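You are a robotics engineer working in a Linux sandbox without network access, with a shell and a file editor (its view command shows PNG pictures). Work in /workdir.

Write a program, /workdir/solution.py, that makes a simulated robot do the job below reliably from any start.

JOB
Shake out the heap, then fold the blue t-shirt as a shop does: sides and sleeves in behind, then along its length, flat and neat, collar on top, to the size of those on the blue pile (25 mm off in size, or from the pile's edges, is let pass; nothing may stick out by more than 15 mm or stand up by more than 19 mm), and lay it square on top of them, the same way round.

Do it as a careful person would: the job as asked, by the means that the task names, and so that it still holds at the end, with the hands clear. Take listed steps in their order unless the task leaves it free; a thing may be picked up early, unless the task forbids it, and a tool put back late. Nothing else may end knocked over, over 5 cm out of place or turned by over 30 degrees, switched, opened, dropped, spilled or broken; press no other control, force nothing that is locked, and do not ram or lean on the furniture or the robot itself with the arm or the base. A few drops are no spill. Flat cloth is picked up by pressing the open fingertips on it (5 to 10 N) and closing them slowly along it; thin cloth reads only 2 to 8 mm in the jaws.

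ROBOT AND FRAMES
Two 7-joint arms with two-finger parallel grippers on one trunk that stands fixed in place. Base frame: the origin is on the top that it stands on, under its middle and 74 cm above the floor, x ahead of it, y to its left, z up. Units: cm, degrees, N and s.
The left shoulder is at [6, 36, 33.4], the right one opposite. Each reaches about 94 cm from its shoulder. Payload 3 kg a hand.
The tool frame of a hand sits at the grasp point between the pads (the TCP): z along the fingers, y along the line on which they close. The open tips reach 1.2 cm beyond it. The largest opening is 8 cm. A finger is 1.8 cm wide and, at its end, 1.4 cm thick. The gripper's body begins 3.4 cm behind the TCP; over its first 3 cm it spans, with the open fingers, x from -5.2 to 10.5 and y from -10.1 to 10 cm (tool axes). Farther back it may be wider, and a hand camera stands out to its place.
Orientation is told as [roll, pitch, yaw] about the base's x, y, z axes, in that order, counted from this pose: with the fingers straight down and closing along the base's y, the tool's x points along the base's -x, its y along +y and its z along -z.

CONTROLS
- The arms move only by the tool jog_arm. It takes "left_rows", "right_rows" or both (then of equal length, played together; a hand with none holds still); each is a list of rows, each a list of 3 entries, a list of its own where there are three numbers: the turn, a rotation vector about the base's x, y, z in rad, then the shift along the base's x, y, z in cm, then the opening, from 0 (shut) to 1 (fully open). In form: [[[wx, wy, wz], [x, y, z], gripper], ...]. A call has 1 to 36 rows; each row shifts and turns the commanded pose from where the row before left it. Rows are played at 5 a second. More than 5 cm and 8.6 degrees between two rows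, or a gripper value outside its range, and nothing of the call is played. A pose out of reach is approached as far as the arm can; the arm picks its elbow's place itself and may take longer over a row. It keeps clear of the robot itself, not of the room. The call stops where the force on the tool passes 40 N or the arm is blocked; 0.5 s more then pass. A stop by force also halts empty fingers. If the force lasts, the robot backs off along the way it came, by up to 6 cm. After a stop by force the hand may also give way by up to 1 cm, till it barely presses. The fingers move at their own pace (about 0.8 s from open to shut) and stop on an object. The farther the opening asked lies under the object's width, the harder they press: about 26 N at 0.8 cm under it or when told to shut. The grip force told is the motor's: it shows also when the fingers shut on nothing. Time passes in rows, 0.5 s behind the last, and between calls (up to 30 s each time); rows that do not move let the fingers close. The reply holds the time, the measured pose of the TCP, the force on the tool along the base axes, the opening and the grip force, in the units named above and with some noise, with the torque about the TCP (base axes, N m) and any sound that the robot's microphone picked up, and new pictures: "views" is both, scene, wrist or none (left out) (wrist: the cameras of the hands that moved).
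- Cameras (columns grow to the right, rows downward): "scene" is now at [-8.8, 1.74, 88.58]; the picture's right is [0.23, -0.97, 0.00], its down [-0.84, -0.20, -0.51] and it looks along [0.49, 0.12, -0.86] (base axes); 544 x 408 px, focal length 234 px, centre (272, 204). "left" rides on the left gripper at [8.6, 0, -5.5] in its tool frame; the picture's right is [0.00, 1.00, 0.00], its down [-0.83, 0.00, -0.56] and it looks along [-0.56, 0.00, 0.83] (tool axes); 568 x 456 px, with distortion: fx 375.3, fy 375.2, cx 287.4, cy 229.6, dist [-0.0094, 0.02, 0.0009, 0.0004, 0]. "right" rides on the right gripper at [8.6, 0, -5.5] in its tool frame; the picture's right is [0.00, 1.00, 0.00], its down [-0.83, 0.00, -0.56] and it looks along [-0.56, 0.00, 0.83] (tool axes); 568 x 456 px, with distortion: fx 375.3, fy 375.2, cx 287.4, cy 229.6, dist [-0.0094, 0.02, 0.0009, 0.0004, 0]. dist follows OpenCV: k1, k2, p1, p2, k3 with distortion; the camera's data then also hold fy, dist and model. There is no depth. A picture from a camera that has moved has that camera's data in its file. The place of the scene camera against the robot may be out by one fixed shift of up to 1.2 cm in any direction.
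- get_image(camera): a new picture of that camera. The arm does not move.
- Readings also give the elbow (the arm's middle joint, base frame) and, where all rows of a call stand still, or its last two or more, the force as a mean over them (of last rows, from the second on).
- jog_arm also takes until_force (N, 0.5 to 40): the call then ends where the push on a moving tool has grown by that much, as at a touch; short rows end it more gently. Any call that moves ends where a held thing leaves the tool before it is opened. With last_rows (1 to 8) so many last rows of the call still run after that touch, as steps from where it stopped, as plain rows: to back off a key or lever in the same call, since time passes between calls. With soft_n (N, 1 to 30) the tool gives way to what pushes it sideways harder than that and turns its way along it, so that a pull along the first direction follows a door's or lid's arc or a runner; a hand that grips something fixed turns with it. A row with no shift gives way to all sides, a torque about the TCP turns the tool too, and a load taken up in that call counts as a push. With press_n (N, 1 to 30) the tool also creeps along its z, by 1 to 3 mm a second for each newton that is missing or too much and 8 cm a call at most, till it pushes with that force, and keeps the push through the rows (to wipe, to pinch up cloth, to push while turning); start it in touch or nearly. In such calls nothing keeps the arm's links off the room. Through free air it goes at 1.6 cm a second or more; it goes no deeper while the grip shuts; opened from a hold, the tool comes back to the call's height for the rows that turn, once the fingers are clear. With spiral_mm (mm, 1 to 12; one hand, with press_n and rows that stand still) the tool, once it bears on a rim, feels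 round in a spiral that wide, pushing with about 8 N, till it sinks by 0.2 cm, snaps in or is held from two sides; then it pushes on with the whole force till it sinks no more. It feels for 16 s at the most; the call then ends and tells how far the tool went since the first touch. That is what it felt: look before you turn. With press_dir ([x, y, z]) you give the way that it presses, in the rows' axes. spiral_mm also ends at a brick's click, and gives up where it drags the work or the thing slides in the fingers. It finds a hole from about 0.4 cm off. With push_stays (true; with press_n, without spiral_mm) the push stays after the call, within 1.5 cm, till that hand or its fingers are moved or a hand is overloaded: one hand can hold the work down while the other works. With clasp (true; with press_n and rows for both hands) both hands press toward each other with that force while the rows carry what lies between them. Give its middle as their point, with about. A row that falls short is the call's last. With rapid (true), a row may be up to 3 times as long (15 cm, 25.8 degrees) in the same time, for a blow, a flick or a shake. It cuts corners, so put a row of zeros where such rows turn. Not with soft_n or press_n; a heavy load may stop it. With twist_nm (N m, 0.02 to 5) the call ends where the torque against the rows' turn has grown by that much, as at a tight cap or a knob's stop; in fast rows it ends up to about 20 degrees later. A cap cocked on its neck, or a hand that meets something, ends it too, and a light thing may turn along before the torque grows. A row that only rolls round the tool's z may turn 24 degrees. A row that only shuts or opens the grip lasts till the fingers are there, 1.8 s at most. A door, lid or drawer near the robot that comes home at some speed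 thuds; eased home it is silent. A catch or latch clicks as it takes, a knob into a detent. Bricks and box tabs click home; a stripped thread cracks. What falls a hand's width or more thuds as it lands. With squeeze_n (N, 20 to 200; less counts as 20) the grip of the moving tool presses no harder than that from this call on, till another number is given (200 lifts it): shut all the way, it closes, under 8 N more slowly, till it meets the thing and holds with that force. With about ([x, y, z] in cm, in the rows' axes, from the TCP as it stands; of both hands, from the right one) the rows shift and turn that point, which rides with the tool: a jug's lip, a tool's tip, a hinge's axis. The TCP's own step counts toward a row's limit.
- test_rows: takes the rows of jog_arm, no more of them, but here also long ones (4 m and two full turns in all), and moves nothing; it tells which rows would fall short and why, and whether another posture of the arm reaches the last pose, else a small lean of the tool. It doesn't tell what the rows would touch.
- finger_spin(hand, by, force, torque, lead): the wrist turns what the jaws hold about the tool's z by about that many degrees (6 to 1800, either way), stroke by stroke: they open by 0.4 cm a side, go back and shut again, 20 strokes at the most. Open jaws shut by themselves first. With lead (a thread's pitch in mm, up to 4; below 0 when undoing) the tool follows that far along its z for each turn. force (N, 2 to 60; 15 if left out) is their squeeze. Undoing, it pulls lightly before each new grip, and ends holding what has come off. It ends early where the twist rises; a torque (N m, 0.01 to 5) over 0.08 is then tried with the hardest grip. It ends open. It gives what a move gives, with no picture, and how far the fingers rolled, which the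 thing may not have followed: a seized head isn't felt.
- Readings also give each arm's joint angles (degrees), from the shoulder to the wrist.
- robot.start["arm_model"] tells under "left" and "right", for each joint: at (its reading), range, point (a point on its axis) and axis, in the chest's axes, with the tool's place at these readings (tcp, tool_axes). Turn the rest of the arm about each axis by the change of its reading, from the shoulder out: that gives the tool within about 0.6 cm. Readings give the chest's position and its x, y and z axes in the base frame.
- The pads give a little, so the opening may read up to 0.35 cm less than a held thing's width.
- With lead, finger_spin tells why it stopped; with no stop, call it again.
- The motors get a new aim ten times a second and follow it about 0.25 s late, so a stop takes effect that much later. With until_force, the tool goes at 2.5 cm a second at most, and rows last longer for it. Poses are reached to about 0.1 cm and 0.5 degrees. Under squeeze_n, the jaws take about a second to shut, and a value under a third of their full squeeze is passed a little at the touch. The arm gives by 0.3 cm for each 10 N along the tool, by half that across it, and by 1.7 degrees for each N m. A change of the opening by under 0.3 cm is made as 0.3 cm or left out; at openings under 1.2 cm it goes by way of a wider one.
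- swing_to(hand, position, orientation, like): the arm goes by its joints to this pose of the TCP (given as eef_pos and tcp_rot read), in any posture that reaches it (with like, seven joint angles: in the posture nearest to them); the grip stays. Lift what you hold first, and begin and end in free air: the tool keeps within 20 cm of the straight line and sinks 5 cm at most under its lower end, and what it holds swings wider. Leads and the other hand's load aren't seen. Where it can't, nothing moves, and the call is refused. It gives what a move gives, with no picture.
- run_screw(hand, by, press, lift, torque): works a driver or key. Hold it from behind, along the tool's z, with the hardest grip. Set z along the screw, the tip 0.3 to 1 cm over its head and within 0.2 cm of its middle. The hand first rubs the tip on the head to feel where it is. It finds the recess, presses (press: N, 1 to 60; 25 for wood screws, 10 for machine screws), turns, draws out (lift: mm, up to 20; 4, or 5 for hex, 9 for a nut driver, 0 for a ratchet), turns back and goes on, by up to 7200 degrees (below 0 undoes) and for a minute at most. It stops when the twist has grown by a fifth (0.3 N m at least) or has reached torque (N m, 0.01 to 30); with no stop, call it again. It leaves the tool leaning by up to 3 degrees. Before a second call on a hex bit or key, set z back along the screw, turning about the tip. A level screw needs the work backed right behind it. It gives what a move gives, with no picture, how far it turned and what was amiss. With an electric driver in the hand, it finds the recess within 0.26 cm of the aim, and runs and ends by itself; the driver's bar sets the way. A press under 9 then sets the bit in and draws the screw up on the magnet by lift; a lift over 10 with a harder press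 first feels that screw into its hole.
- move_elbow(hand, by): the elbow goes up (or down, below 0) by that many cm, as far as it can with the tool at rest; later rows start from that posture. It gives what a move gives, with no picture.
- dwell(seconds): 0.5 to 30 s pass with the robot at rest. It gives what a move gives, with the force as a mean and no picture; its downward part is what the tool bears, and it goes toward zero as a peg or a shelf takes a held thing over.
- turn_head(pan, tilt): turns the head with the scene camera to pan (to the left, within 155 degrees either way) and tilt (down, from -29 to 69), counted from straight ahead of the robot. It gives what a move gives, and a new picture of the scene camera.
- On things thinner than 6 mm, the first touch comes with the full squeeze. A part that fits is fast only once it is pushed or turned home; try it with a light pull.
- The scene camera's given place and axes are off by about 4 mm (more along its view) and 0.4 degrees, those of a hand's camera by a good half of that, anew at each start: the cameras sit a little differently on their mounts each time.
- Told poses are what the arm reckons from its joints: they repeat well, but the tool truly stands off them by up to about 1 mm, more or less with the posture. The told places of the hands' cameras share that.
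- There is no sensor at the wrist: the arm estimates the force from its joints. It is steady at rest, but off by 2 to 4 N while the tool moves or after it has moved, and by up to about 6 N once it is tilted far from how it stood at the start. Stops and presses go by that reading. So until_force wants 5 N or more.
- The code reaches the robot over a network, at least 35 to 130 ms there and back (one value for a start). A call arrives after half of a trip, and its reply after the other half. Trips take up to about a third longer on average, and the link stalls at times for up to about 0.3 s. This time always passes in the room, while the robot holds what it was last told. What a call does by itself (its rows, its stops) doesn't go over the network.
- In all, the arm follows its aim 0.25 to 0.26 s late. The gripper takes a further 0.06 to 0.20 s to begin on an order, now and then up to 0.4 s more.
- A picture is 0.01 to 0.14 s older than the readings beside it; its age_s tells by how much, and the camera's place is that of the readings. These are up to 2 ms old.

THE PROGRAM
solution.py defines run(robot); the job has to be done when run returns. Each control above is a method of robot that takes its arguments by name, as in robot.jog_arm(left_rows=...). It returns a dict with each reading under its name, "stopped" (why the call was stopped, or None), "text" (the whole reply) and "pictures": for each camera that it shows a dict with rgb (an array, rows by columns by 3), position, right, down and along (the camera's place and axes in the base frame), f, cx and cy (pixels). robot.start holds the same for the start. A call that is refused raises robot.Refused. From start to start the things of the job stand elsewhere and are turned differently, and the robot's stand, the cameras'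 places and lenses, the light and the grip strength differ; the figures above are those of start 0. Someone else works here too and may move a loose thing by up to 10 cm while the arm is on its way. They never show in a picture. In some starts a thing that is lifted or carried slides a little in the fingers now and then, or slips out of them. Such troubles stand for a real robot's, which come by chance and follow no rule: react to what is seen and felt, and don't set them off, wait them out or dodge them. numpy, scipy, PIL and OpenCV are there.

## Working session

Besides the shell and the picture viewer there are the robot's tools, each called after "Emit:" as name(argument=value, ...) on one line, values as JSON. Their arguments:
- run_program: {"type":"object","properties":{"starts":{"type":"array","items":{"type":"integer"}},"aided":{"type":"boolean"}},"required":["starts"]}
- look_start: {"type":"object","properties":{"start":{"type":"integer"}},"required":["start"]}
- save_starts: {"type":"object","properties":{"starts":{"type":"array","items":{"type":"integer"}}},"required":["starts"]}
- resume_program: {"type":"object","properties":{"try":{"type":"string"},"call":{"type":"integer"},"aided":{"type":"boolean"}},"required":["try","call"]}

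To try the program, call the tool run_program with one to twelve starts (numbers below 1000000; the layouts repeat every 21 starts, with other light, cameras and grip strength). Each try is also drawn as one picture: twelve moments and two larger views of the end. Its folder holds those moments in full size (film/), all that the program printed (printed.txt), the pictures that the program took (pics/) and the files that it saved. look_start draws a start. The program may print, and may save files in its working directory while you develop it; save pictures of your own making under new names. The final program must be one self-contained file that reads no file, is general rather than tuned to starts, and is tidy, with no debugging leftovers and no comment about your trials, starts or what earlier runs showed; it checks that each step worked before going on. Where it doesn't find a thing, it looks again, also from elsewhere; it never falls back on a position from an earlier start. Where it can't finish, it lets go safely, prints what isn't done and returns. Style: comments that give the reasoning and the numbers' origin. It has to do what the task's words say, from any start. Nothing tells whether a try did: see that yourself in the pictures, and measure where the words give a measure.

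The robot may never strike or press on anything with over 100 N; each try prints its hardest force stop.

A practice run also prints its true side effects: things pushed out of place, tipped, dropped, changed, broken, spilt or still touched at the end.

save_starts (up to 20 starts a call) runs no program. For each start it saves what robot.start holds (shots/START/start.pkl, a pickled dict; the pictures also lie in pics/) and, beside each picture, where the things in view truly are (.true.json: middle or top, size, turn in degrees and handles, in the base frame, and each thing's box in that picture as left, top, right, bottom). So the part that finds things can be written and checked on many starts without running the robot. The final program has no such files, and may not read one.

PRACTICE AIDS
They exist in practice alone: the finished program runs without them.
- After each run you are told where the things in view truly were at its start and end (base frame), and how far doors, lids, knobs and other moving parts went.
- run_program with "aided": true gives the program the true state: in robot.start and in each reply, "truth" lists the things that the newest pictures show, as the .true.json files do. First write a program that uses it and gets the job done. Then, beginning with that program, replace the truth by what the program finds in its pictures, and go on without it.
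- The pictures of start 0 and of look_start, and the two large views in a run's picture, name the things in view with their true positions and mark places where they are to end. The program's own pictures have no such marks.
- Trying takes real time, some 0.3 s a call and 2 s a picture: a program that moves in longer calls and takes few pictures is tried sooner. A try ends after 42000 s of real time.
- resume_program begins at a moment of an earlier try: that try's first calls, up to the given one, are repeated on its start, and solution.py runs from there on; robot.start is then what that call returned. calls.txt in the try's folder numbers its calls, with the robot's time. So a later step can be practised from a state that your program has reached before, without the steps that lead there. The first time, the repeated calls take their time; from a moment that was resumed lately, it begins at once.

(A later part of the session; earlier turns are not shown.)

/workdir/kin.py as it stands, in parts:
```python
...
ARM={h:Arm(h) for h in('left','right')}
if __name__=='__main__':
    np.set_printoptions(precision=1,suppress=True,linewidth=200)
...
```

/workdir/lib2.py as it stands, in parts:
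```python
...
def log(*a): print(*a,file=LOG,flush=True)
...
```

View /workdir/runs/007_start2/film.png

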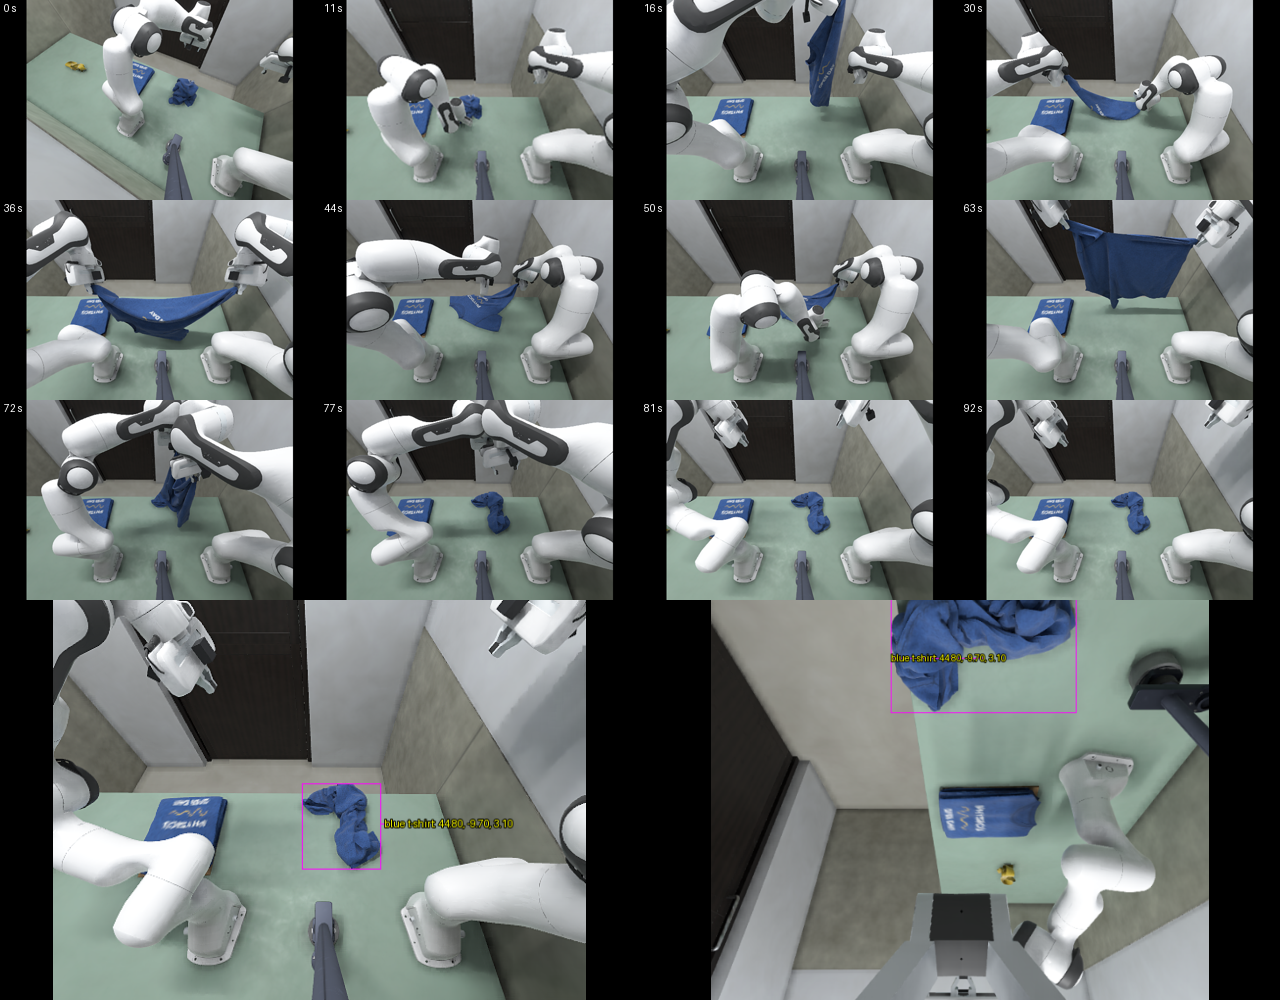

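View /workdir/start0/pics/000_scene.png

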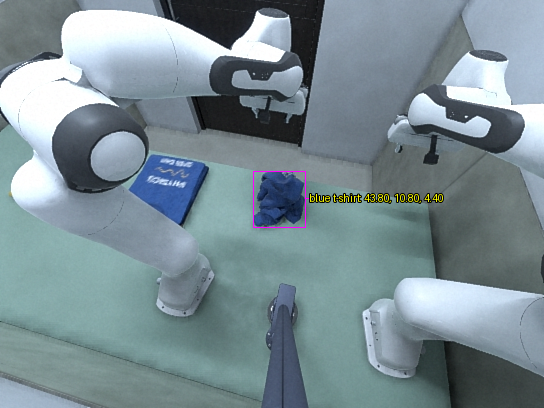

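```bash
cd /workdir && cat runs/007_start2/log.txt | cut -c1-260; ls runs/007_start2 runs/007_start2/pics; cat runs/007_start2/calls.txt | cut -c1-150 | head -60; nproc; free -g
```

```text
1 jog_arm t=2.9 real=2 L [48.05, 12.03, 42.02] [0, 34, 0] 8.0 F [0.8, -0.3, -1.3] E [17, 32, 64] R [46.95, -33.0, 36.1] [0, 0, 90] 8.0 F [0.4, -1.3, -0.2] E [0, -38, 65] 
   q left [15, 7, 10, 96, 13, 109, 25] pred err [0, 0, 0, 0, 0, 0, 0]
   q right [13, -26, -8, 140, -4, 65, -83] pred err [0, 0, 0, 0, 0, 0, 0]
2 turn_head t=4.3 real=1 L [48.03, 12.0, 42.06] [0, 34, 0] 8.0 F [0.5, -0.4, -1.3] E [17, 32, 64] R [46.97, -33.0, 36.1] [0, 0, 90] 8.0 F [0.5, -1.4, -0.2] E [0, -38, 65] 
first left [29.25 17.25] -29.261099405877076
4 jog_arm t=6.2 real=1 L [31.41, 16.05, 22.0] [1, 4, -29] 8.0 F [-0.3, -0.1, 0.1] E [-3, 37, 65] R [46.97, -32.99, 36.1] [0, 0, 90] 8.0 F [0.2, -1.4, -0.2] E [0, -38, 65] 
   q left [24, -29, 16, 164, 10, 49, 1] pred err [0, 0, 0, 0, 0, 0, 0]
5 jog_arm t=10.7 real=98 L [31.43, 15.97, 1.42] [0, 0, -29] 0.51 F [0.2, -0.7, 2.4] E [21, 26, 61] R [46.97, -33.0, 36.1] [0, 0, 90] 8.0 F [0.3, -1.2, 0.1] E [0, -38, 65] 
   q left [35, 18, -3, 164, -25, -3, 28] pred err [-1, 0, 1, 0, 1, 0, -1]
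6 jog_arm t=13.6 real=124 L [42.08, -10.94, 76.93] [28, -64, -107] 0.49 F [0.3, 0.2, -1.8] E [6, 36, 66] R [46.98, -33.04, 35.97] [0, 0, 90] 8.0 F [0.5, -0.9, -0.6] E [0, -38, 65] 
   q left [48, -14, 0, 96, 41, 42, -59] pred err [-9, 0, 8, 0, 3, 1, -2]
   q right [13, -26, -8, 140, -4, 65, -83] pred err [0, 0, 0, 0, 0, 0, 0]
7 jog_arm t=15.8 real=50 L [42.03, -10.95, 76.95] [28, -64, -107] 0.49 F [0.3, 0.1, -2.7] E [6, 36, 66] R [47.01, -33.01, 35.92] [0, 0, 90] 8.0 F [0.1, -0.1, -0.2] E [0, -38, 65] 
   truth [[48.6, -17.6, 5.8], [39.1, -16.3, 28.2], [42.4, -10.5, 75.8], [43.9, -8.7, 16.1]] [47.4, -4.1, 51.5] 0.07 79.9
hang 66.4 71.2
8 jog_arm t=20.0 real=119 L [44.05, 35.91, 36.39] [0, -10, -90] 0.49 F [-0.9, -0.3, -0.6] E [-3, 43, 64] R [44.01, -20.11, 30.04] [0, 10, 90] 8.0 F [-0.8, 0.7, 0.1] E [3, -36, 66] 
   q left [21, -34, -23, 145, -2, 66, -87] pred err [1, 0, -1, 0, 0, 0, 0]
   q right [18, -19, 8, 143, -7, 60, -61] pred err [0, 0, 0, 0, 0, 0, 0]
   truth [[49.4, -18.6, 0.2], [36.0, 2.3, 2.4], [44.2, 37.2, 36.0], [42.6, -4.2, 0.1]] [47.7, 27.5, 7.4] 0.24 39.0
tail [ 49.   -19.25] 124 dist 66.3
9 jog_arm t=29.8 real=393 L [44.06, 35.91, 36.37] [0, -10, -90] 0.49 F [-1.0, -0.2, -0.7] E [-3, 43, 64] R [47.64, -17.18, 1.3] [0, 0, 124] 0.55 F [-0.5, -0.2, -0.2] E [26, -28, 58] 
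   q right [20, 26, 3, 142, -8, 11, -94] pred err [0, 0, 0, 0, -2, 0, 1]
   truth [[49.0, -18.5, 0.7], [36.0, 2.3, 2.4], [44.2, 37.2, 36.0], [42.6, -4.2, 0.1]] [47.6, 27.5, 7.3] 0.23 39.0
held {'left': 2, 'right': 0} {'left': 1.3, 'right': 2.0}
10 jog_arm t=33.5 real=137 L [42.06, 32.28, 51.89] [-10, -10, -89] 0.49 F [-0.9, -1.4, -1.1] E [-1, 42, 65] R [41.99, -34.06, 51.92] [10, -10, 89] 0.55 F [-0.7, 0.4, -1.9] E [-1, -36, 65] 
   q left [24, -30, -18, 118, 3, 99, -80] pred err [0, 0, 0, 0, 0, 0, 0]
   q right [1, -28, -3, 118, 9, 100, -91] pred err [1, 0, -1, 0, 0, 0, 0]
   truth [[42.0, -36.0, 50.9], [46.1, -9.1, 17.8], [42.2, 33.6, 51.5], [41.6, -11.4, 5.3]] [42.0, 21.6, 22.9] 0.18 54.5
11 jog_arm t=34.9 real=44 L [41.93, 32.25, 51.96] [-10, -10, -89] 0.49 F [1.4, -0.6, -1.8] E [-1, 42, 65] R [41.98, -34.01, 51.95] [10, -10, 89] 0.55 F [-0.2, -0.6, -1.1] E [-2, -37, 65] 
12 jog_arm t=36.2 real=51 L [25.05, 32.19, 47.94] [-42, -9, -86] 0.49 F [0.7, -1.2, -3.4] E [-6, 44, 63] R [25.01, -34.1, 48.0] [42, -9, 86] 0.55 F [-0.7, -1.9, 0.0] E [-7, -37, 63] 
   q left [22, -40, -17, 132, 9, 125, -74] pred err [0, 0, 0, 0, 0, 0, 0]
   q right [1, -37, -3, 132, 8, 128, -88] pred err [0, 0, 0, 0, 0, 0, 0]
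   truth [[24.7, -36.0, 47.3], [23.7, -8.9, 13.1], [25.0, 33.4, 47.5], [16.8, -11.2, 1.7]] [21.6, 21.8, 19.0] 0.2 50.0
13 jog_arm t=39.4 real=123 L [65.02, 32.11, 8.06] [0, -10, -90] 0.48 F [-0.6, 0.1, -1.3] E [29, 30, 56] R [64.99, -34.19, 7.98] [0, -10, 90] 0.54 F [-0.1, 0.8, 1.1] E [29, -36, 57] 
   q left [20, 32, -18, 116, 33, 38, -112] pred err [0, 0, 0, 0, -1, 0, 1]
   q right [2, 30, -1, 117, 19, 34, -105] pred err [0, 0, 0, 0, 0, 0, 0]
   truth [[65.1, -36.1, 7.2], [41.4, -9.0, 0.2], [65.2, 33.4, 7.7], [24.1, -11.1, 0.1]] [40.5, 22.4, 0.2] 0.53 10.7
apex [ 24.75 -12.  ] sleeve hand left true [ 24.1 -11.1   0.1]
14 jog_arm t=43.6 real=135 L [35.89, -0.02, 35.94] [-15, 8, -91] 7.98 F [0.1, 0.8, -0.1] E [10, 32, 66] R [64.95, -34.17, 7.96] [0, -10, 90] 0.54 F [0.0, 0.7, 1.4] E [29, -36, 57] 
   q left [48, -5, 0, 118, 6, 82, -44] pred err [-5, 0, 5, 1, 0, -1, 0]
   truth [[65.1, -36.1, 7.2], [41.8, -9.0, 0.2], [56.4, 28.6, -20.8], [24.5, -10.6, 0.1]] [42.0, 22.5, 0.2] 0.47 10.2
apex wrist [ 23.5 -10. ]
15 jog_arm t=50.5 real=164 L [26.09, -9.69, 1.45] [0, 0, 8] 0.38 F [-1.4, -0.2, 7.2] E [15, 15, 57] R [64.95, -34.16, 7.97] [0, -10, 90] 0.54 F [0.1, 0.9, 1.4] E [29, -36, 57] 
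   q left [68, 29, -1, 135, 2, 15, 72] pred err [3, 0, -2, 0, 5, 0, -4]
   truth [[65.1, -36.1, 7.2], [41.9, -9.1, 0.2], [56.8, 29.3, -19.7], [24.5, -10.0, 2.0]] [41.5, 20.3, 0.2] 0.44 10.2
16 jog_arm t=54.2 real=69 L [43.83, 7.07, 67.79] [0, -20, -90] 0.38 F [-0.6, 0.1, -1.2] E [9, 39, 66] R [43.94, -35.02, 59.98] [0, -20, 90] 0.54 F [0.5, -0.3, -1.1] E [-1, -37, 65] 
   q left [65, -15, -28, 86, 8, 95, -50] pred err [0, -1, 1, 1, -1, -1, 0]
   q right [0, -27, -6, 107, 17, 101, -93] pred err [0, 0, 0, 0, 0, 0, 0]
   truth [[44.1, -36.8, 58.9], [44.2, -38.8, 19.7], [45.5, 6.8, 1.5], [43.8, 8.6, 67.7]] [36.1, 6.0, 34.9] 0.14 69.5
17 jog_arm t=55.7 real=25 L [43.86, 7.1, 67.79] [0, -20, -90] 0.38 F [-0.4, -0.8, -1.7] E [9, 39, 66] R [44.07, -35.04, 60.07] [0, -20, 90] 0.54 F [0.9, -1.0, -0.9] E [-1, -37, 65] 
18 jog_arm t=63.1 real=100 L [44.11, 23.04, 67.86] [0, -20, -90] 0.38 F [0.3, -4.7, -1.2] E [6, 46, 64] R [44.06, -34.76, 60.05] [0, -20, 90] 0.54 F [0.7, 3.8, -0.6] E [-1, -37, 65] stopped in row 17 (left hand): the force on the tool changed by as much as was
   q left [61, -28, -33, 92, 2, 102, -60] pred err [1, 2, 2, 0, 1, -2, 3]
   truth [[44.1, -36.4, 59.6], [44.7, -32.1, 18.5], [46.8, 6.2, 4.5], [44.1, 24.6, 67.8]] [43.3, 23.6, 34.4] 0.1 69.6
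span 57.8 [0.3, -4.7, -1.2] [0.7, 3.8, -0.6]
19 jog_arm t=63.9 real=10 L [43.95, 20.45, 68.07] [0, -20, -90] 0.38 F [0.0, -2.2, -1.9] E [6, 45, 65] R [44.07, -34.83, 60.02] [0, -20, 90] 0.54 F [0.8, 1.6, -0.7] E [-1, -37, 65] 
   q left [61, -27, -32, 92, 3, 101, -58] pred err [0, 0, 0, 0, 0, 0, 0]
20 jog_arm t=65.3 real=22 L [43.93, 20.31, 68.07] [0, -20, -90] 0.38 F [-0.9, -1.7, -2.2] E [6, 45, 65] R [44.08, -34.88, 59.98] [0, -20, 90] 0.54 F [0.5, 2.5, 0.8] E [-1, -37, 65] 
   truth [[44.1, -36.5, 59.6], [45.4, -33.9, 18.3], [48.3, 8.9, 3.5], [43.9, 21.9, 68.0]] [41.9, 21.9, 34.7] 0.1 69.8
print 0.002 sleeve 3 left
   posture right room -6.9 -> 1.4  [  2 -27  -8 107  16 101 -92] [ 22 -30 -21 108   9  99 -85]
21 swing_to t=66.8 real=18 L [43.91, 20.33, 68.06] [0, -20, -90] 0.38 F [-0.8, -1.8, -2.1] E [6, 45, 65] R [44.12, -34.88, 60.01] [0, -20, 90] 0.54 F [0.3, 3.0, 0.1] E [-1, -42, 65] 
22 jog_arm t=72.0 real=52 L [52.3, -7.9, 51.03] [-12, 4, -16] 0.38 F [-0.7, -1.0, -1.2] E [24, 31, 60] R [29.66, -14.87, 51.09] [-9, 19, 13] 0.53 F [-0.7, -1.2, -1.9] E [-4, -34, 64] stopped in row 13 (left hand): the arm was blocked (arm near the other arm); 
   q left [-6, 26, 64, 72, -12, 91, 37] pred err [-58, -15, 88, -36, -44, 33, 31]
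   q right [8, -31, 24, 117, 8, 113, 14] pred err [-14, -66, -12, -15, 74, 84, -100]
   truth [[28.3, -15.2, 51.8], [31.1, -19.0, 8.1], [51.8, 6.3, 0.1], [50.8, -7.4, 51.6]] [48.6, -5.6, 16.9] 0.14 53.0
   posture left room -127.9 -> -127.9  [ -6  26  64  72 -12  91  37] [ -6  26  64  72 -12  91  37]
23 jog_arm t=74.6 real=26 L [52.3, -7.83, 62.76] [-14, 0, -16] 8.0 F [-0.6, 0.3, 0.4] E [25, 22, 56] R [29.58, -14.89, 63.13] [-9, 19, 13] 8.0 F [-0.9, -0.2, 0.0] E [0, -33, 66] 
   q left [19, 37, 56, 29, -24, 114, 38] pred err [-16, -43, 11, 23, 18, -35, 6]
   q right [7, -23, 23, 92, 6, 130, 16] pred err [13, -28, -8, -34, 5, 71, -9]
   truth [[27.4, -12.4, 2.7], [31.2, -19.9, 0.1], [51.8, 6.3, 0.1], [45.0, -6.4, 3.3]] [49.9, -9.4, 3.6] 0.19 9.3
   posture left room -7.7 -> 2.0 wound [ 19  37  56  29 -24 114  38] [ 46  32 -18  29  25 115  26]
   refused it found no way there; nothing moved
24 jog_arm t=77.1 real=2 L [47.49, -5.0, 52.12] [-11, -1, -13] 8.0 F [-0.3, -1.1, -1.3] E [25, 39, 60] R [34.06, -10.8, 52.8] [-7, 20, 11] 8.0 F [-0.2, -2.5, 0.5] E [2, -33, 66] 
   q left [-34, 36, 102, 90, -30, 87, 53] pred err [-106, 13, 128, -66, 20, 92, -46]
   q right [7, -19, 26, 105, 9, 113, 21] pred err [-12, -74, 2, 18, 17, 55, -22]
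   truth [[27.4, -12.4, 2.7], [31.2, -19.9, 0.1], [51.8, 6.3, 0.1], [45.0, -6.4, 3.3]] [49.9, -9.4, 3.6] 0.19 9.3
   posture left room -2.2 -> -2.2  [-34  36 102  90 -30  87  53] [-34  36 102  90 -30  87  53]
25 jog_arm t=77.8 real=1 L [47.51, -4.99, 52.14] [-11, -1, -13] 4.59 F [-0.3, -1.0, -1.2] E [25, 39, 60] R [34.07, -10.8, 52.77] [-7, 20, 11] 3.15 F [-0.1, -2.3, 0.5] E [2, -33, 66] stopped in row 1 (left hand): the arm was blocked (arm near the other arm); th
   q left [-34, 36, 102, 90, -30, 88, 53] pred err [25, -22, -32, -26, 0, -22, 16]
   q right [7, -20, 26, 105, 9, 113, 21] pred err [11, -17, -3, 13, 3, 14, 40]
   posture left room -9.4 -> -9.4  [-34  36 102  90 -30  88  53] [-34  36 102  90 -30  88  53]
26 jog_arm t=81.3 real=2 L [44.1, 26.87, 60.02] [0, -20, -90] 0.0 F [-0.9, 0.4, -0.3] E [22, 60, 48] R [43.96, -14.98, 67.95] [0, -20, 90] 0.0 F [-0.5, 0.2, -0.8] E [4, -36, 66] 
   q left [-66, 76, 142, 106, -43, 114, -24] pred err [0, 0, 0, 0, 0, 0, 0]
   q right [17, -18, 2, 89, 20, 101, -66] pred err [0, 0, 0, 0, 0, 0, 0]
   truth [[27.4, -12.4, 2.7], [31.2, -19.9, 0.1], [51.8, 6.3, 0.1], [45.0, -6.4, 3.3]] [49.9, -9.4, 3.6] 0.19 9.3
27 jog_arm t=83.6 real=1 L [44.01, 27.01, 59.99] [0, -20, -90] 0.0 F [0.0, -0.4, 0.0] E [20, 61, 49] R [43.94, -14.99, 67.94] [0, -20, 90] 0.0 F [0.0, 1.1, -0.5] E [4, -36, 66] 
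28 jog_arm t=92.1 real=5 L [44.01, 27.01, 59.99] [0, -20, -90] 0.0 F [-0.1, -0.6, 0.0] E [20, 61, 49] R [43.96, -34.89, 67.92] [0, -20, 90] 0.0 F [1.2, 0.9, -0.5] E [2, -39, 66] 
   q right [12, -21, -15, 89, 15, 111, -87] pred err [0, 0, 0, 0, 0, 0, 0]
   truth [[27.4, -12.4, 2.7], [31.2, -19.9, 0.1], [51.8, 6.3, 0.1], [45.0, -6.4, 3.3]] [49.9, -9.4, 3.6] 0.19 9.3
span 61.9 [-0.1, -0.6, 0.0] [1.2, 0.9, -0.5]
lost
runs/007_start2:
calls.txt
film
film.png
log.txt
pics
printed.txt
solution.py

runs/007_start2/pics:
000_left.json
000_left.png
000_right.json
000_right.png
000_scene.json
000_scene.png
002_scene.json
002_scene.png
003_left.json
003_left.png
008_scene.json
008_scene.png
009_left.json
009_left.png
009_right.json
009_right.png
009_scene.json
009_scene.png
010_right.json
010_right.png
010_scene.json
010_scene.png
011_scene.json
011_scene.png
013_scene.json
013_scene.png
014_scene.json
014_scene.png
015_left.json
015_left.png
015_scene.json
015_scene.png
016_scene.json
016_scene.png
017_scene.json
017_scene.png
019_scene.json
019_scene.png
021_scene.json
021_scene.png
023_scene.json
023_scene.png
024_left.json
024_left.png
024_right.json
024_right.png
024_scene.json
024_scene.png
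026_scene.json
026_scene.png
028_scene.json
028_scene.png
030_scene.json
030_scene.png
1 2.9 s jog_arm
2 4.3 s turn_head
3 4.4 s get_image
4 6.2 s jog_arm
5 10.7 s jog_arm
6 13.6 s jog_arm
7 15.8 s jog_arm
8 20.0 s jog_arm
9 29.8 s jog_arm
10 33.5 s jog_arm
11 34.9 s jog_arm
12 36.2 s jog_arm
13 39.4 s jog_arm
14 43.6 s jog_arm
15 50.5 s jog_arm
16 54.2 s jog_arm
17 55.7 s jog_arm
18 63.1 s jog_arm
19 63.9 s jog_arm
20 65.3 s jog_arm
21 66.8 s swing_to
22 72.0 s jog_arm
23 74.6 s jog_arm
24 77.1 s jog_arm
25 77.8 s jog_arm
26 81.3 s jog_arm
27 83.6 s jog_arm
28 92.1 s jog_arm
2
               total        used        free      shared  buff/cache   available
Mem:               3           0           3           0           0           3
Swap:              0           0           0
```

```bash
cd /workdir && for d in runs/00[567]*; do echo -n "$d  "; stat -c '%y' $d/printed.txt | cut -c12-19 | tr '\n' ' '; stat -c '%y' $d/pics/000_scene.png | cut -c12-19 | tr '\n' ' '; python3 - <<EOF
import re
try:
    t=open('$d/log.txt').read()
except: t=open('$d/printed.txt').read()
r=[float(x) for x in re.findall(r'real=(\d+)',t)]; s=re.findall(r't=([\d.]+)',t)
print('real sum %.0f'%sum(r),'sim',s[-1] if s else None)
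EOF
done
```

```text
runs/005_start0  03:12:41 00:00:00 real sum 1717 sim 90.3
runs/005_start1  02:47:41 00:00:00 real sum 187 sim 12.6
runs/005_start10  03:23:15 00:00:00 real sum 2351 sim 142.1
runs/005_start2  03:15:56 00:00:00 real sum 1914 sim 104.4
runs/005_start3  03:12:05 00:00:00 real sum 1679 sim 95.0
runs/005_start4  03:13:50 00:00:00 real sum 1758 sim 103.1
runs/005_start6  03:13:20 00:00:00 real sum 1754 sim 94.1
runs/005_start9  03:13:18 00:00:00 real sum 1752 sim 101.9
runs/006_start0  03:37:53 00:00:00 real sum 57 sim 28.7
runs/006_start11  03:37:52 00:00:00 real sum 55 sim 26.1
runs/006_start3  03:38:29 00:00:00 real sum 107 sim 119.9
runs/007_start0  04:14:40 00:00:00 real sum 1649 sim 67.5
runs/007_start1  04:18:17 00:00:00 real sum 1838 sim 83.0
runs/007_start10  04:14:21 00:00:00 real sum 1601 sim 65.1
runs/007_start13  04:17:26 00:00:00 real sum 1815 sim 80.4
runs/007_start18  04:14:44 00:00:00 real sum 1624 sim 58.4
runs/007_start2  04:16:44 00:00:00 real sum 1775 sim 92.1
runs/007_start3  04:10:56 00:00:00 real sum 1400 sim 52.8
runs/007_start4  04:15:46 00:00:00 real sum 1716 sim 68.4
runs/007_start5  04:15:57 00:00:00 real sum 1724 sim 77.5
runs/007_start6  04:16:58 00:00:00 real sum 1759 sim 74.9
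runs/007_start7  04:12:00 00:00:00 real sum 1490 sim 57.8
runs/007_start9  04:11:48 00:00:00 real sum 1449 sim 54.0
```

View /workdir/runs/007_start2/pics/021_scene.png

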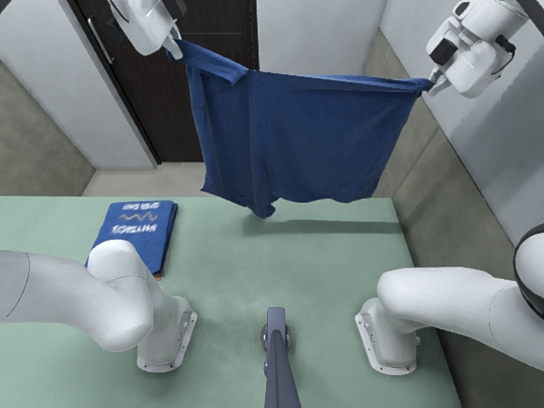

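View /workdir/runs/007_start2/pics/015_left.png

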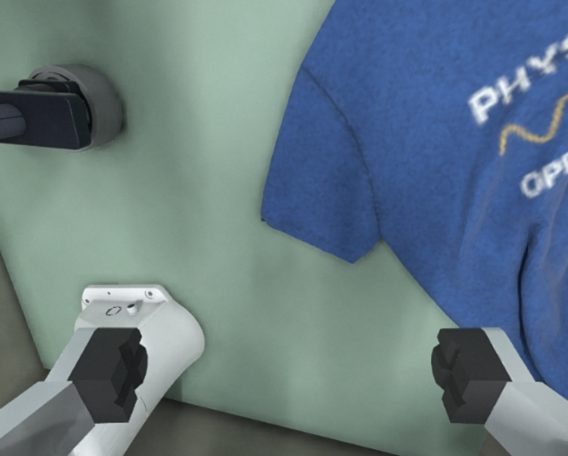

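```bash
cd /workdir && for s in 1 3 5 7 9 13; do echo "== $s"; grep -v "   q " runs/007_start$s/log.txt | sed -E 's/ F \[[^]]*\]//g; s/ E \[[^]]*\]//g' | cut -c1-190 | head -24; done
```

```text
== 1
1 jog_arm t=2.8 real=2 L [48.01, 12.05, 42.01] [0, 34, 0] 8.0 R [46.92, -32.96, 35.97] [0, 0, 90] 8.0 
2 turn_head t=4.0 real=1 L [48.03, 12.06, 41.97] [0, 34, 0] 8.0 R [46.93, -32.97, 35.94] [0, 0, 90] 8.0 
4 jog_arm t=7.0 real=2 L [46.94, 37.97, 40.04] [0, 0, -90] 8.0 R [46.93, -32.96, 35.95] [0, 0, 90] 8.0 
first right [51.75  1.5 ] -35.61788312526261
5 jog_arm t=10.6 real=2 L [46.93, 37.96, 40.04] [0, 0, -90] 8.0 R [49.86, 2.86, 21.99] [0, 0, -36] 8.0 
6 jog_arm t=24.9 real=508 L [46.93, 37.94, 40.04] [0, 0, -90] 8.0 R [49.71, 2.98, 1.66] [0, 0, -36] 0.8 
7 jog_arm t=28.0 real=139 L [47.01, 32.97, 35.97] [0, 0, -90] 8.0 R [41.91, 11.08, 76.74] [-28, -64, 107] 0.5 
8 jog_arm t=30.3 real=73 L [47.0, 32.96, 36.0] [0, 0, -90] 8.0 R [41.91, 10.91, 76.84] [-28, -64, 108] 0.48 
   truth [[36.4, 8.0, 1.3], [46.5, 14.0, 23.3], [42.5, 11.8, 79.6], [47.7, 14.2, 12.0]] [47.0, 3.9, 47.0] 0.07 80.0
hang 48.0 75.7
   posture right room -0.1 -> 2.0  [ 55 -15  -6  97  39  41 -58] [ 44 -14   3  97  44  42 -60]
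9 swing_to t=31.5 real=37 L [47.0, 32.97, 36.0] [0, 0, -90] 8.0 R [41.89, 10.9, 76.87] [-28, -64, 108] 0.48 
10 jog_arm t=36.4 real=192 L [44.02, 20.02, 30.03] [0, 10, -90] 8.0 R [44.13, -35.97, 17.9] [0, -10, 90] 0.48 
   truth [[36.2, 6.7, 0.2], [49.2, 3.9, 1.3], [45.2, -33.2, 18.6], [50.8, 6.6, 0.1]] [46.4, -18.5, 0.1] 0.21 19.3
tail [38.5  15.25] -77 dist 54.5
11 jog_arm t=47.5 real=432 L [39.18, 12.76, 1.47] [0, 0, -78] 0.63 R [44.14, -35.97, 17.91] [0, -10, 90] 0.48 
   truth [[36.5, 7.1, 0.1], [49.1, 3.9, 1.3], [45.2, -33.2, 18.6], [50.8, 6.6, 0.1]] [46.4, -18.5, 0.1] 0.21 19.3
held {'left': 0, 'right': 2} {'left': 6.4, 'right': 3.0}
12 jog_arm t=50.6 real=65 L [41.85, 30.06, 51.63] [-10, -9, -89] 0.61 R [41.96, -31.9, 52.01] [10, -10, 89] 0.48 
   truth [[41.6, 23.6, 46.9], [40.0, 3.5, 16.7], [43.1, -29.1, 52.5], [43.2, 15.8, 15.3]] [42.0, -19.0, 25.5] 0.12 53.8
13 jog_arm t=52.5 real=35 L [41.8, 30.05, 51.64] [-10, -9, -89] 0.53 R [41.96, -31.94, 51.96] [10, -10, 89] 0.48 
14 jog_arm t=53.9 real=27 L [25.02, 30.11, 48.05] [-42, -9, -86] 0.53 R [25.0, -32.03, 48.05] [42, -9, 86] 0.48 
   truth [[23.5, 23.5, 43.8], [15.4, 3.5, 14.5], [26.0, -29.1, 47.8], [17.5, 15.9, 12.5]] [18.7, -19.0, 22.3] 0.17 50.1
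15 jog_arm t=57.2 real=64 L [64.94, 29.94, 8.01] [0, -10, -90] 0.53 R [64.98, -32.09, 7.95] [0, -10, 90] 0.46 
== 3
1 jog_arm t=2.8 real=2 L [48.03, 11.93, 42.01] [0, 34, 0] 7.99 R [46.98, -32.95, 36.02] [0, 0, 90] 7.99 
2 turn_head t=4.1 real=1 L [48.01, 11.96, 42.05] [0, 34, 0] 7.99 R [47.01, -32.93, 36.03] [0, 0, 90] 7.99 
4 jog_arm t=7.3 real=2 L [47.09, 38.05, 39.94] [0, 0, -90] 7.99 R [47.02, -32.92, 36.03] [0, 0, 90] 7.99 
first right [29.25 17.25] -29.536333961938226
5 jog_arm t=11.1 real=3 L [47.1, 38.05, 39.94] [0, 0, -90] 7.99 R [31.44, 16.01, 21.91] [0, 0, -30] 7.99 
6 jog_arm t=21.6 real=267 L [47.1, 38.03, 39.94] [0, 0, -90] 7.99 R [31.45, 16.02, 1.52] [0, 0, -30] 0.59 
7 jog_arm t=24.9 real=115 L [46.94, 32.99, 36.0] [0, 0, -90] 7.99 R [42.06, 10.95, 77.0] [-29, -64, 108] 0.52 
8 jog_arm t=27.3 real=82 L [46.92, 33.0, 36.0] [0, 0, -90] 7.99 R [41.97, 10.93, 76.94] [-28, -64, 107] 0.52 
   truth [[40.7, 18.5, 5.8], [41.6, 8.2, 28.3], [42.0, 10.2, 75.2], [40.5, 7.8, 16.2]] [33.7, 17.1, 50.6] 0.07 79.5
hang 73.4 71.2
   posture right room -7.7 -> 2.0  [ 71 -16 -18  97  33  39 -54] [ 32 -15  13  96  47  44 -62]
9 swing_to t=29.3 real=67 L [46.93, 33.0, 36.0] [0, 0, -90] 7.99 R [41.97, 10.89, 76.95] [-27, -64, 107] 0.52 
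10 jog_arm t=32.9 real=137 L [44.06, 20.05, 29.97] [0, 10, -90] 7.99 R [44.07, -36.01, 43.33] [0, -10, 90] 0.52 
   truth [[43.1, 11.5, 2.0], [44.7, -17.7, 0.9], [43.9, -37.8, 43.0], [42.5, -7.9, 0.2]] [39.2, -35.7, 13.7] 0.17 45.9
tail [43.25 11.25] -84 dist 64.1
11 jog_arm t=39.0 real=249 L [43.51, 8.75, 1.34] [0, 0, -84] 0.44 R [44.06, -36.02, 43.3] [0, -10, 90] 0.52 
   truth [[43.5, 11.8, 2.3], [44.7, -17.7, 0.9], [43.8, -37.8, 42.9], [42.5, -7.9, 0.1]] [39.6, -36.1, 13.6] 0.17 45.9
held {'left': 0, 'right': 2} {'left': 3.2, 'right': 1.8}
12 jog_arm t=42.2 real=128 L [41.95, 31.08, 51.87] [-10, -10, -89] 0.44 R [41.94, -33.01, 52.09] [10, -10, 89] 0.52 
   truth [[42.5, 34.3, 52.1], [39.2, 7.2, 17.1], [41.8, -34.7, 51.8], [42.6, 10.4, 5.2]] [41.5, -22.7, 22.7] 0.16 54.7
13 jog_arm t=43.7 real=49 L [41.95, 31.06, 51.93] [-10, -10, -89] 0.44 R [41.94, -32.97, 52.1] [10, -10, 89] 0.52 
14 jog_arm t=45.1 real=54 L [25.03, 31.07, 47.99] [-42, -9, -87] 0.44 R [25.02, -33.11, 47.96] [42, -9, 86] 0.52 
   truth [[25.9, 34.1, 47.8], [15.3, 7.6, 13.9], [24.8, -34.9, 47.8], [18.7, 10.0, 1.5]] [19.4, -23.0, 19.1] 0.19 50.2
15 jog_arm t=48.3 real=127 L [64.92, 31.08, 8.04] [0, -10, -90] 0.44 R [64.99, -33.01, 8.06] [0, -10, 90] 0.52 
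== 5
1 jog_arm t=2.8 real=2 L [47.9, 12.05, 42.05] [0, 34, 0] 8.0 R [46.97, -32.9, 36.01] [0, 0, 90] 8.0 
2 turn_head t=4.0 real=1 L [47.93, 12.06, 42.02] [0, 34, 0] 8.0 R [46.98, -32.92, 36.0] [0, 0, 90] 8.0 
4 jog_arm t=7.0 real=2 L [47.01, 37.93, 39.98] [0, 0, -90] 8.0 R [46.98, -32.92, 36.0] [0, 0, 90] 8.0 
first right [29.75 17.75] -30.36383261844651
5 jog_arm t=10.6 real=3 L [47.0, 37.93, 40.0] [0, 0, -90] 8.0 R [31.96, 16.41, 22.08] [0, 0, -30] 8.0 
6 jog_arm t=20.7 real=281 L [47.0, 37.93, 40.0] [0, 0, -90] 8.0 R [31.91, 16.51, 1.44] [0, 0, -30] 0.71 
7 jog_arm t=23.9 real=101 L [46.97, 32.95, 35.99] [0, 0, -90] 8.0 R [42.01, 11.01, 76.96] [-27, -63, 107] 0.68 
8 jog_arm t=26.2 real=77 L [46.98, 32.96, 36.01] [0, 0, -90] 8.0 R [42.05, 10.97, 77.01] [-27, -64, 107] 0.68 
   truth [[46.1, 18.9, 5.6], [40.6, 10.7, 27.5], [41.8, 9.9, 75.1], [38.3, 8.5, 16.0]] [36.6, 20.0, 50.8] 0.07 79.4
hang 64.5 71.4
   posture right room -6.0 -> 2.0  [ 67 -15 -16  97  34  40 -55] [ 31 -14  13  95  47  45 -61]
9 swing_to t=28.1 real=57 L [46.98, 32.96, 36.01] [0, 0, -90] 8.0 R [42.06, 11.0, 77.0] [-27, -64, 106] 0.68 
10 jog_arm t=32.4 real=157 L [44.01, 20.0, 29.95] [0, 10, -90] 8.0 R [44.02, -36.05, 34.44] [0, -10, 90] 0.68 
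   truth [[46.7, 18.1, 0.2], [43.4, -0.8, 2.1], [43.5, -38.2, 34.3], [37.5, 7.1, 1.0]] [38.9, -26.5, 5.3] 0.23 36.7
tail [45.25 19.  ] -71 dist 64.9
11 jog_arm t=42.8 real=414 L [46.02, 16.67, 1.34] [0, 0, -71] 0.74 R [44.03, -36.04, 34.44] [0, -10, 90] 0.68 
   truth [[45.7, 18.1, 0.1], [43.4, -0.8, 2.1], [43.5, -38.2, 34.3], [37.5, 7.1, 1.0]] [39.1, -26.7, 5.2] 0.22 36.7
held {'left': 0, 'right': 2} {'left': 1.9, 'right': 2.2}
12 jog_arm t=46.7 real=145 L [41.96, 31.44, 51.89] [-10, -10, -89] 0.74 R [42.03, -33.52, 51.94] [10, -10, 89] 0.68 
   truth [[41.9, 32.7, 50.3], [39.0, 10.0, 19.8], [41.5, -35.7, 52.0], [41.7, 11.7, 5.5]] [40.8, -21.8, 22.8] 0.15 54.1
13 jog_arm t=48.1 real=44 L [41.97, 31.4, 51.86] [-10, -10, -89] 0.74 R [41.99, -33.57, 51.91] [10, -10, 89] 0.68 
14 jog_arm t=49.4 real=48 L [25.0, 31.51, 48.09] [-42, -9, -86] 0.74 R [24.9, -33.47, 48.04] [42, -9, 86] 0.68 
   truth [[24.0, 32.7, 46.6], [16.8, 10.0, 16.7], [24.5, -35.6, 48.4], [17.7, 11.4, 2.0]] [19.0, -22.0, 19.3] 0.19 50.0
15 jog_arm t=52.6 real=83 L [65.05, 31.52, 8.01] [0, -10, -90] 0.74 R [65.07, -33.57, 7.94] [0, -10, 90] 0.65 
== 7
1 jog_arm t=2.8 real=2 L [47.98, 12.07, 42.04] [0, 34, 0] 8.0 R [47.06, -32.95, 35.98] [0, 0, 90] 8.0 
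2 turn_head t=4.0 real=1 L [47.97, 12.07, 42.05] [0, 34, 0] 8.0 R [47.06, -32.96, 35.97] [0, 0, 90] 8.0 
4 jog_arm t=7.1 real=2 L [47.03, 37.97, 40.04] [0, 0, -90] 8.0 R [47.07, -32.96, 35.97] [0, 0, 90] 8.0 
first right [29.75 17.25] -31.092874349614135
5 jog_arm t=10.9 real=3 L [47.02, 37.96, 40.04] [0, 0, -90] 8.0 R [31.86, 15.91, 22.05] [0, 0, -31] 8.0 
   posture right room -0.3 -> 2.0  [ 25  17  40 119 -14  49 104] [ 62  13   2 119  -1  48  95]
6 swing_to t=12.8 real=2 L [47.03, 37.94, 40.04] [0, 0, -90] 8.0 R [31.83, 15.89, 22.03] [0, 0, -31] 8.0 
7 jog_arm t=23.9 real=293 L [47.03, 37.94, 40.04] [0, 0, -90] 8.0 R [31.89, 16.01, 1.43] [0, 0, -31] 0.68 
8 jog_arm t=27.3 real=118 L [47.03, 32.96, 35.92] [0, 0, -90] 8.0 R [42.06, 11.05, 77.03] [-27, -64, 107] 0.65 
9 jog_arm t=29.7 real=84 L [47.03, 32.97, 35.95] [0, 0, -90] 8.0 R [42.05, 10.98, 77.02] [-27, -64, 106] 0.65 
   truth [[44.1, 19.1, 5.8], [40.4, 11.5, 27.4], [41.4, 9.5, 75.1], [38.9, 9.2, 15.9]] [35.7, 18.9, 50.9] 0.06 79.3
hang 66.0 71.2
   posture right room -12.4 -> 2.0  [ 92 -18 -35  98  21  37 -47] [ 32 -14  13  95  47  45 -61]
10 swing_to t=32.3 real=85 L [47.03, 32.97, 35.95] [0, 0, -90] 8.0 R [42.08, 10.97, 77.0] [-27, -64, 107] 0.65 
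11 jog_arm t=36.4 real=165 L [43.99, 20.05, 29.95] [0, 10, -90] 8.0 R [44.11, -35.96, 35.98] [0, -10, 90] 0.65 
   truth [[44.6, 18.4, 0.6], [43.0, -3.2, 0.8], [43.3, -38.3, 36.3], [37.6, 3.9, 1.0]] [40.3, -28.5, 6.7] 0.21 38.1
tail [43.75 18.5 ] -54 dist 65.3
12 jog_arm t=42.6 real=250 L [45.27, 16.49, 1.26] [0, 0, -54] 0.42 R [44.1, -35.96, 35.99] [0, -10, 90] 0.65 
   truth [[43.6, 19.6, 0.5], [43.0, -3.2, 0.8], [43.3, -38.3, 36.3], [37.6, 3.9, 1.0]] [40.5, -28.6, 6.7] 0.2 38.1
held {'left': 0, 'right': 2} {'left': 3.6, 'right': 2.5}
13 jog_arm t=46.4 real=154 L [42.04, 31.68, 51.99] [-10, -10, -89] 0.42 R [41.89, -33.8, 51.95] [10, -10, 89] 0.65 
   truth [[42.2, 34.9, 50.6], [39.7, 8.4, 18.6], [41.2, -36.1, 52.4], [41.7, 10.7, 5.0]] [39.1, -22.2, 23.3] 0.17 54.2
14 jog_arm t=47.8 real=49 L [42.02, 31.63, 51.99] [-10, -10, -89] 0.42 R [41.91, -33.81, 51.91] [10, -10, 89] 0.65 
15 jog_arm t=49.2 real=45 L [24.98, 31.68, 48.02] [-42, -10, -87] 0.42 R [25.0, -33.64, 48.06] [42, -9, 86] 0.65 
== 9
1 jog_arm t=2.9 real=2 L [47.95, 11.95, 42.04] [0, 34, 0] 8.0 R [47.01, -33.04, 36.07] [0, 0, 90] 8.0 
2 turn_head t=4.2 real=1 L [47.95, 11.96, 42.04] [0, 34, 0] 8.0 R [47.04, -33.03, 36.03] [0, 0, 90] 8.0 
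4 jog_arm t=7.5 real=2 L [47.01, 37.97, 39.97] [0, 0, -90] 8.0 R [47.03, -33.02, 36.03] [0, 0, 90] 8.0 
first right [51.75  1.5 ] -35.336500785193266
5 jog_arm t=11.2 real=3 L [46.94, 37.97, 39.97] [0, 0, -90] 8.0 R [49.72, 3.02, 21.92] [0, 0, -36] 8.0 
6 jog_arm t=21.9 real=330 L [46.93, 37.97, 39.97] [0, 0, -90] 8.0 R [49.83, 2.99, 1.66] [0, 0, -35] 0.65 
7 jog_arm t=25.3 real=144 L [47.06, 33.0, 36.05] [0, 0, -90] 8.0 R [41.88, 10.92, 76.81] [-27, -64, 107] 0.63 
8 jog_arm t=27.7 real=73 L [47.07, 33.03, 36.04] [0, 0, -90] 8.0 R [41.89, 10.92, 76.82] [-27, -64, 107] 0.63 
   truth [[36.6, 6.7, 1.0], [46.3, 13.3, 23.2], [42.6, 11.7, 79.9], [47.8, 13.6, 11.7]] [47.5, 3.6, 46.9] 0.07 79.9
hang 85.8 76.0
   posture right room -3.4 -> 2.0  [ 55 -15  -6  97  39  41 -57] [ 32 -15  13  96  47  44 -61]
9 swing_to t=29.4 real=46 L [47.07, 33.02, 36.03] [0, 0, -90] 8.0 R [41.89, 10.89, 76.84] [-27, -64, 107] 0.63 
10 jog_arm t=33.0 real=134 L [43.95, 19.92, 30.03] [0, 10, -90] 8.0 R [44.03, -36.01, 45.91] [0, -10, 90] 0.63 
   truth [[39.5, 1.8, 0.3], [46.8, -19.0, 1.7], [45.3, -33.1, 46.8], [49.2, -7.7, 0.1]] [44.6, -38.5, 15.8] 0.18 47.6
tail [39.75  1.75] -92 dist 59.6
11 jog_arm t=40.3 real=277 L [39.68, -0.73, 1.36] [0, 0, -92] 0.46 R [44.04, -35.97, 45.92] [0, -10, 90] 0.63 
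   truth [[39.6, 0.4, 0.6], [46.8, -19.0, 1.7], [45.3, -33.0, 46.8], [49.2, -7.7, 0.1]] [44.5, -38.5, 15.8] 0.17 47.6
held {'left': 0, 'right': 2} {'left': 1.4, 'right': 3.3}
12 jog_arm t=43.6 real=134 L [41.98, 30.04, 51.83] [-10, -10, -89] 0.46 R [41.95, -31.92, 52.04] [10, -10, 89] 0.63 
   truth [[41.7, 31.0, 51.0], [41.8, 4.7, 17.4], [43.2, -28.9, 52.7], [43.7, 10.9, 8.0]] [41.8, -23.5, 23.3] 0.15 53.7
13 jog_arm t=45.1 real=57 L [41.98, 30.0, 51.92] [-10, -10, -89] 0.46 R [41.92, -31.96, 52.0] [10, -10, 89] 0.63 
14 jog_arm t=46.5 real=54 L [25.08, 30.01, 47.95] [-42, -9, -86] 0.46 R [25.02, -31.98, 48.1] [42, -9, 86] 0.61 
   truth [[24.5, 31.0, 47.4], [19.0, 4.0, 14.1], [26.4, -28.9, 48.0], [18.2, 10.1, 4.2]] [20.0, -24.5, 19.5] 0.14 49.5
15 jog_arm t=49.8 real=118 L [64.97, 30.02, 8.02] [0, -10, -90] 0.44 R [64.91, -32.04, 7.93] [0, -10, 90] 0.5 
== 13
1 jog_arm t=2.8 real=2 L [48.01, 11.97, 41.97] [0, 34, 0] 8.0 R [47.03, -33.02, 36.01] [0, 0, 90] 8.0 
2 turn_head t=4.1 real=1 L [48.02, 11.99, 41.97] [0, 34, 0] 8.0 R [47.03, -33.03, 36.0] [0, 0, 90] 8.0 
4 jog_arm t=7.3 real=2 L [46.94, 38.02, 40.08] [0, 0, -90] 8.0 R [47.03, -33.02, 36.0] [0, 0, 90] 8.0 
first right [51.75  1.25] -36.613866318965194
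5 jog_arm t=11.1 real=3 L [46.94, 38.02, 40.07] [0, 0, -90] 8.0 R [49.78, 2.87, 21.93] [0, 1, -37] 8.0 
6 jog_arm t=25.2 real=453 L [46.94, 38.02, 40.08] [0, 0, -90] 8.0 R [49.77, 2.77, 1.71] [0, 0, -36] 0.64 
7 jog_arm t=28.4 real=139 L [47.03, 33.0, 36.01] [0, 0, -90] 8.0 R [41.98, 10.98, 76.68] [-28, -63, 107] 0.55 
8 jog_arm t=30.8 real=71 L [47.03, 32.99, 36.0] [0, 0, -90] 8.0 R [41.95, 10.94, 76.7] [-28, -64, 107] 0.55 
   truth [[38.7, 5.6, 1.1], [40.7, 12.0, 22.5], [42.0, 11.6, 79.4], [47.3, 13.9, 11.3]] [46.9, 3.8, 46.2] 0.07 79.5
hang 85.0 75.9
   posture right room -4.7 -> 2.0  [ 60 -15 -10  97  37  40 -57] [ 32 -15  13  96  48  44 -62]
9 swing_to t=32.5 real=52 L [47.03, 32.99, 36.0] [0, 0, -90] 8.0 R [41.94, 11.0, 76.68] [-28, -64, 107] 0.55 
10 jog_arm t=36.7 real=146 L [44.02, 20.05, 30.01] [0, 10, -90] 8.0 R [44.01, -36.02, 46.04] [0, -10, 90] 0.55 
   truth [[41.2, 1.5, 0.4], [42.0, -17.2, 1.7], [44.6, -33.5, 47.0], [48.0, -4.5, 0.1]] [48.4, -36.1, 15.2] 0.18 47.6
tail [42.5   1.25] -86 dist 59.3
11 jog_arm t=47.5 real=395 L [42.73, -1.27, 1.38] [0, 0, -86] 0.64 R [44.01, -36.03, 46.04] [0, -10, 90] 0.55 
   truth [[41.8, 1.8, 1.9], [42.0, -17.2, 1.6], [44.6, -33.5, 47.0], [47.8, -4.6, 0.1]] [48.4, -36.1, 15.2] 0.17 47.6
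held {'left': 0, 'right': 2} {'left': 3.2, 'right': 2.8}
12 jog_arm t=51.6 real=140 L [41.86, 30.11, 51.81] [-10, -10, -89] 0.61 R [42.11, -32.11, 51.99] [10, -10, 89] 0.55 
   truth [[41.2, 33.3, 51.8], [43.6, 12.3, 41.3], [42.9, -29.5, 52.8], [44.4, 23.6, 38.4]] [44.4, -12.6, 30.0] 0.21 53.6
13 jog_arm t=53.5 real=38 L [41.89, 30.06, 51.82] [-10, -10, -89] 0.43 R [42.11, -32.13, 51.91] [10, -10, 89] 0.55 
14 jog_arm t=54.9 real=31 L [25.01, 29.96, 48.01] [-42, -9, -87] 0.43 R [24.97, -31.96, 48.03] [42, -9, 87] 0.55 
   truth [[24.7, 33.3, 48.1], [25.0, 12.3, 35.4], [25.9, -29.4, 48.4], [24.8, 23.1, 30.6]] [23.0, -13.7, 24.6] 0.19 49.6
15 jog_arm t=58.2 real=72 L [65.09, 30.06, 8.04] [-1, -10, -90] 0.43 R [64.97, -32.08, 8.03] [0, -10, 90] 0.55 
```

```bash
cd /workdir && cat > montage.py <<'EOF'
import sys,cv2,numpy as np
def montage(files,out,cols=4,w=400,labels=None):
    ims=[]
    for i,f in enumerate(files):
        im=cv2.imread(f) if isinstance(f,str) else f
        if im is None: im=np.zeros((408,544,3),np.uint8)
        im=cv2.resize(im,(w,int(round(im.shape[0]*w/im.shape[1]))),interpolation=cv2.INTER_AREA if im.shape[1]>w else cv2.INTER_CUBIC)
        t=labels[i] if labels else (f.replace('runs/','').replace('pics/','').replace('.png','') if isinstance(f,str) else '')
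        cv2.putText(im,t,(3,13),0,0.45,(0,0,0),3); cv2.putText(im,t,(3,13),0,0.45,(0,255,255),1); ims.append(im)
    H=max(i.shape[0] for i in ims); ims=[np.pad(i,((0,H-i.shape[0]),(0,0),(0,0))) for i in ims]
    while len(ims)%cols: ims.append(ims[0]*0)
    cv2.imwrite(out,np.vstack([np.hstack(ims[i:i+cols]) for i in range(0,len(ims),cols)]))
if __name__=='__main__': montage(sys.argv[3:],'/tmp/m.png',int(sys.argv[1]),int(sys.argv[2]))
EOF
F=""; for s in 1 3 9 13; do for k in 008 009 011 014; do F="$F runs/007_start$s/pics/${k}_scene.png"; done; done; python3 montage.py 4 400 $F
```

```text
[ WARN:0@0.006] global loadsave.cpp:275 findDecoder imread_('runs/007_start1/pics/008_scene.png'): can't open/read file: check file path/integrity
[ WARN:0@0.008] global loadsave.cpp:275 findDecoder imread_('runs/007_start1/pics/009_scene.png'): can't open/read file: check file path/integrity
[ WARN:0@0.009] global loadsave.cpp:275 findDecoder imread_('runs/007_start1/pics/011_scene.png'): can't open/read file: check file path/integrity
[ WARN:0@0.017] global loadsave.cpp:275 findDecoder imread_('runs/007_start3/pics/008_scene.png'): can't open/read file: check file path/integrity
[ WARN:0@0.018] global loadsave.cpp:275 findDecoder imread_('runs/007_start3/pics/009_scene.png'): can't open/read file: check file path/integrity
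[ WARN:0@0.020] global loadsave.cpp:275 findDecoder imread_('runs/007_start3/pics/011_scene.png'): can't open/read file: check file path/integrity
[ WARN:0@0.027] global loadsave.cpp:275 findDecoder imread_('runs/007_start9/pics/008_scene.png'): can't open/read file: check file path/integrity
[ WARN:0@0.028] global loadsave.cpp:275 findDecoder imread_('runs/007_start9/pics/009_scene.png'): can't open/read file: check file path/integrity
[ WARN:0@0.029] global loadsave.cpp:275 findDecoder imread_('runs/007_start9/pics/011_scene.png'): can't open/read file: check file path/integrity
[ WARN:0@0.036] global loadsave.cpp:275 findDecoder imread_('runs/007_start13/pics/008_scene.png'): can't open/read file: check file path/integrity
[ WARN:0@0.037] global loadsave.cpp:275 findDecoder imread_('runs/007_start13/pics/009_scene.png'): can't open/read file: check file path/integrity
[ WARN:0@0.038] global loadsave.cpp:275 findDecoder imread_('runs/007_start13/pics/011_scene.png'): can't open/read file: check file path/integrity
```

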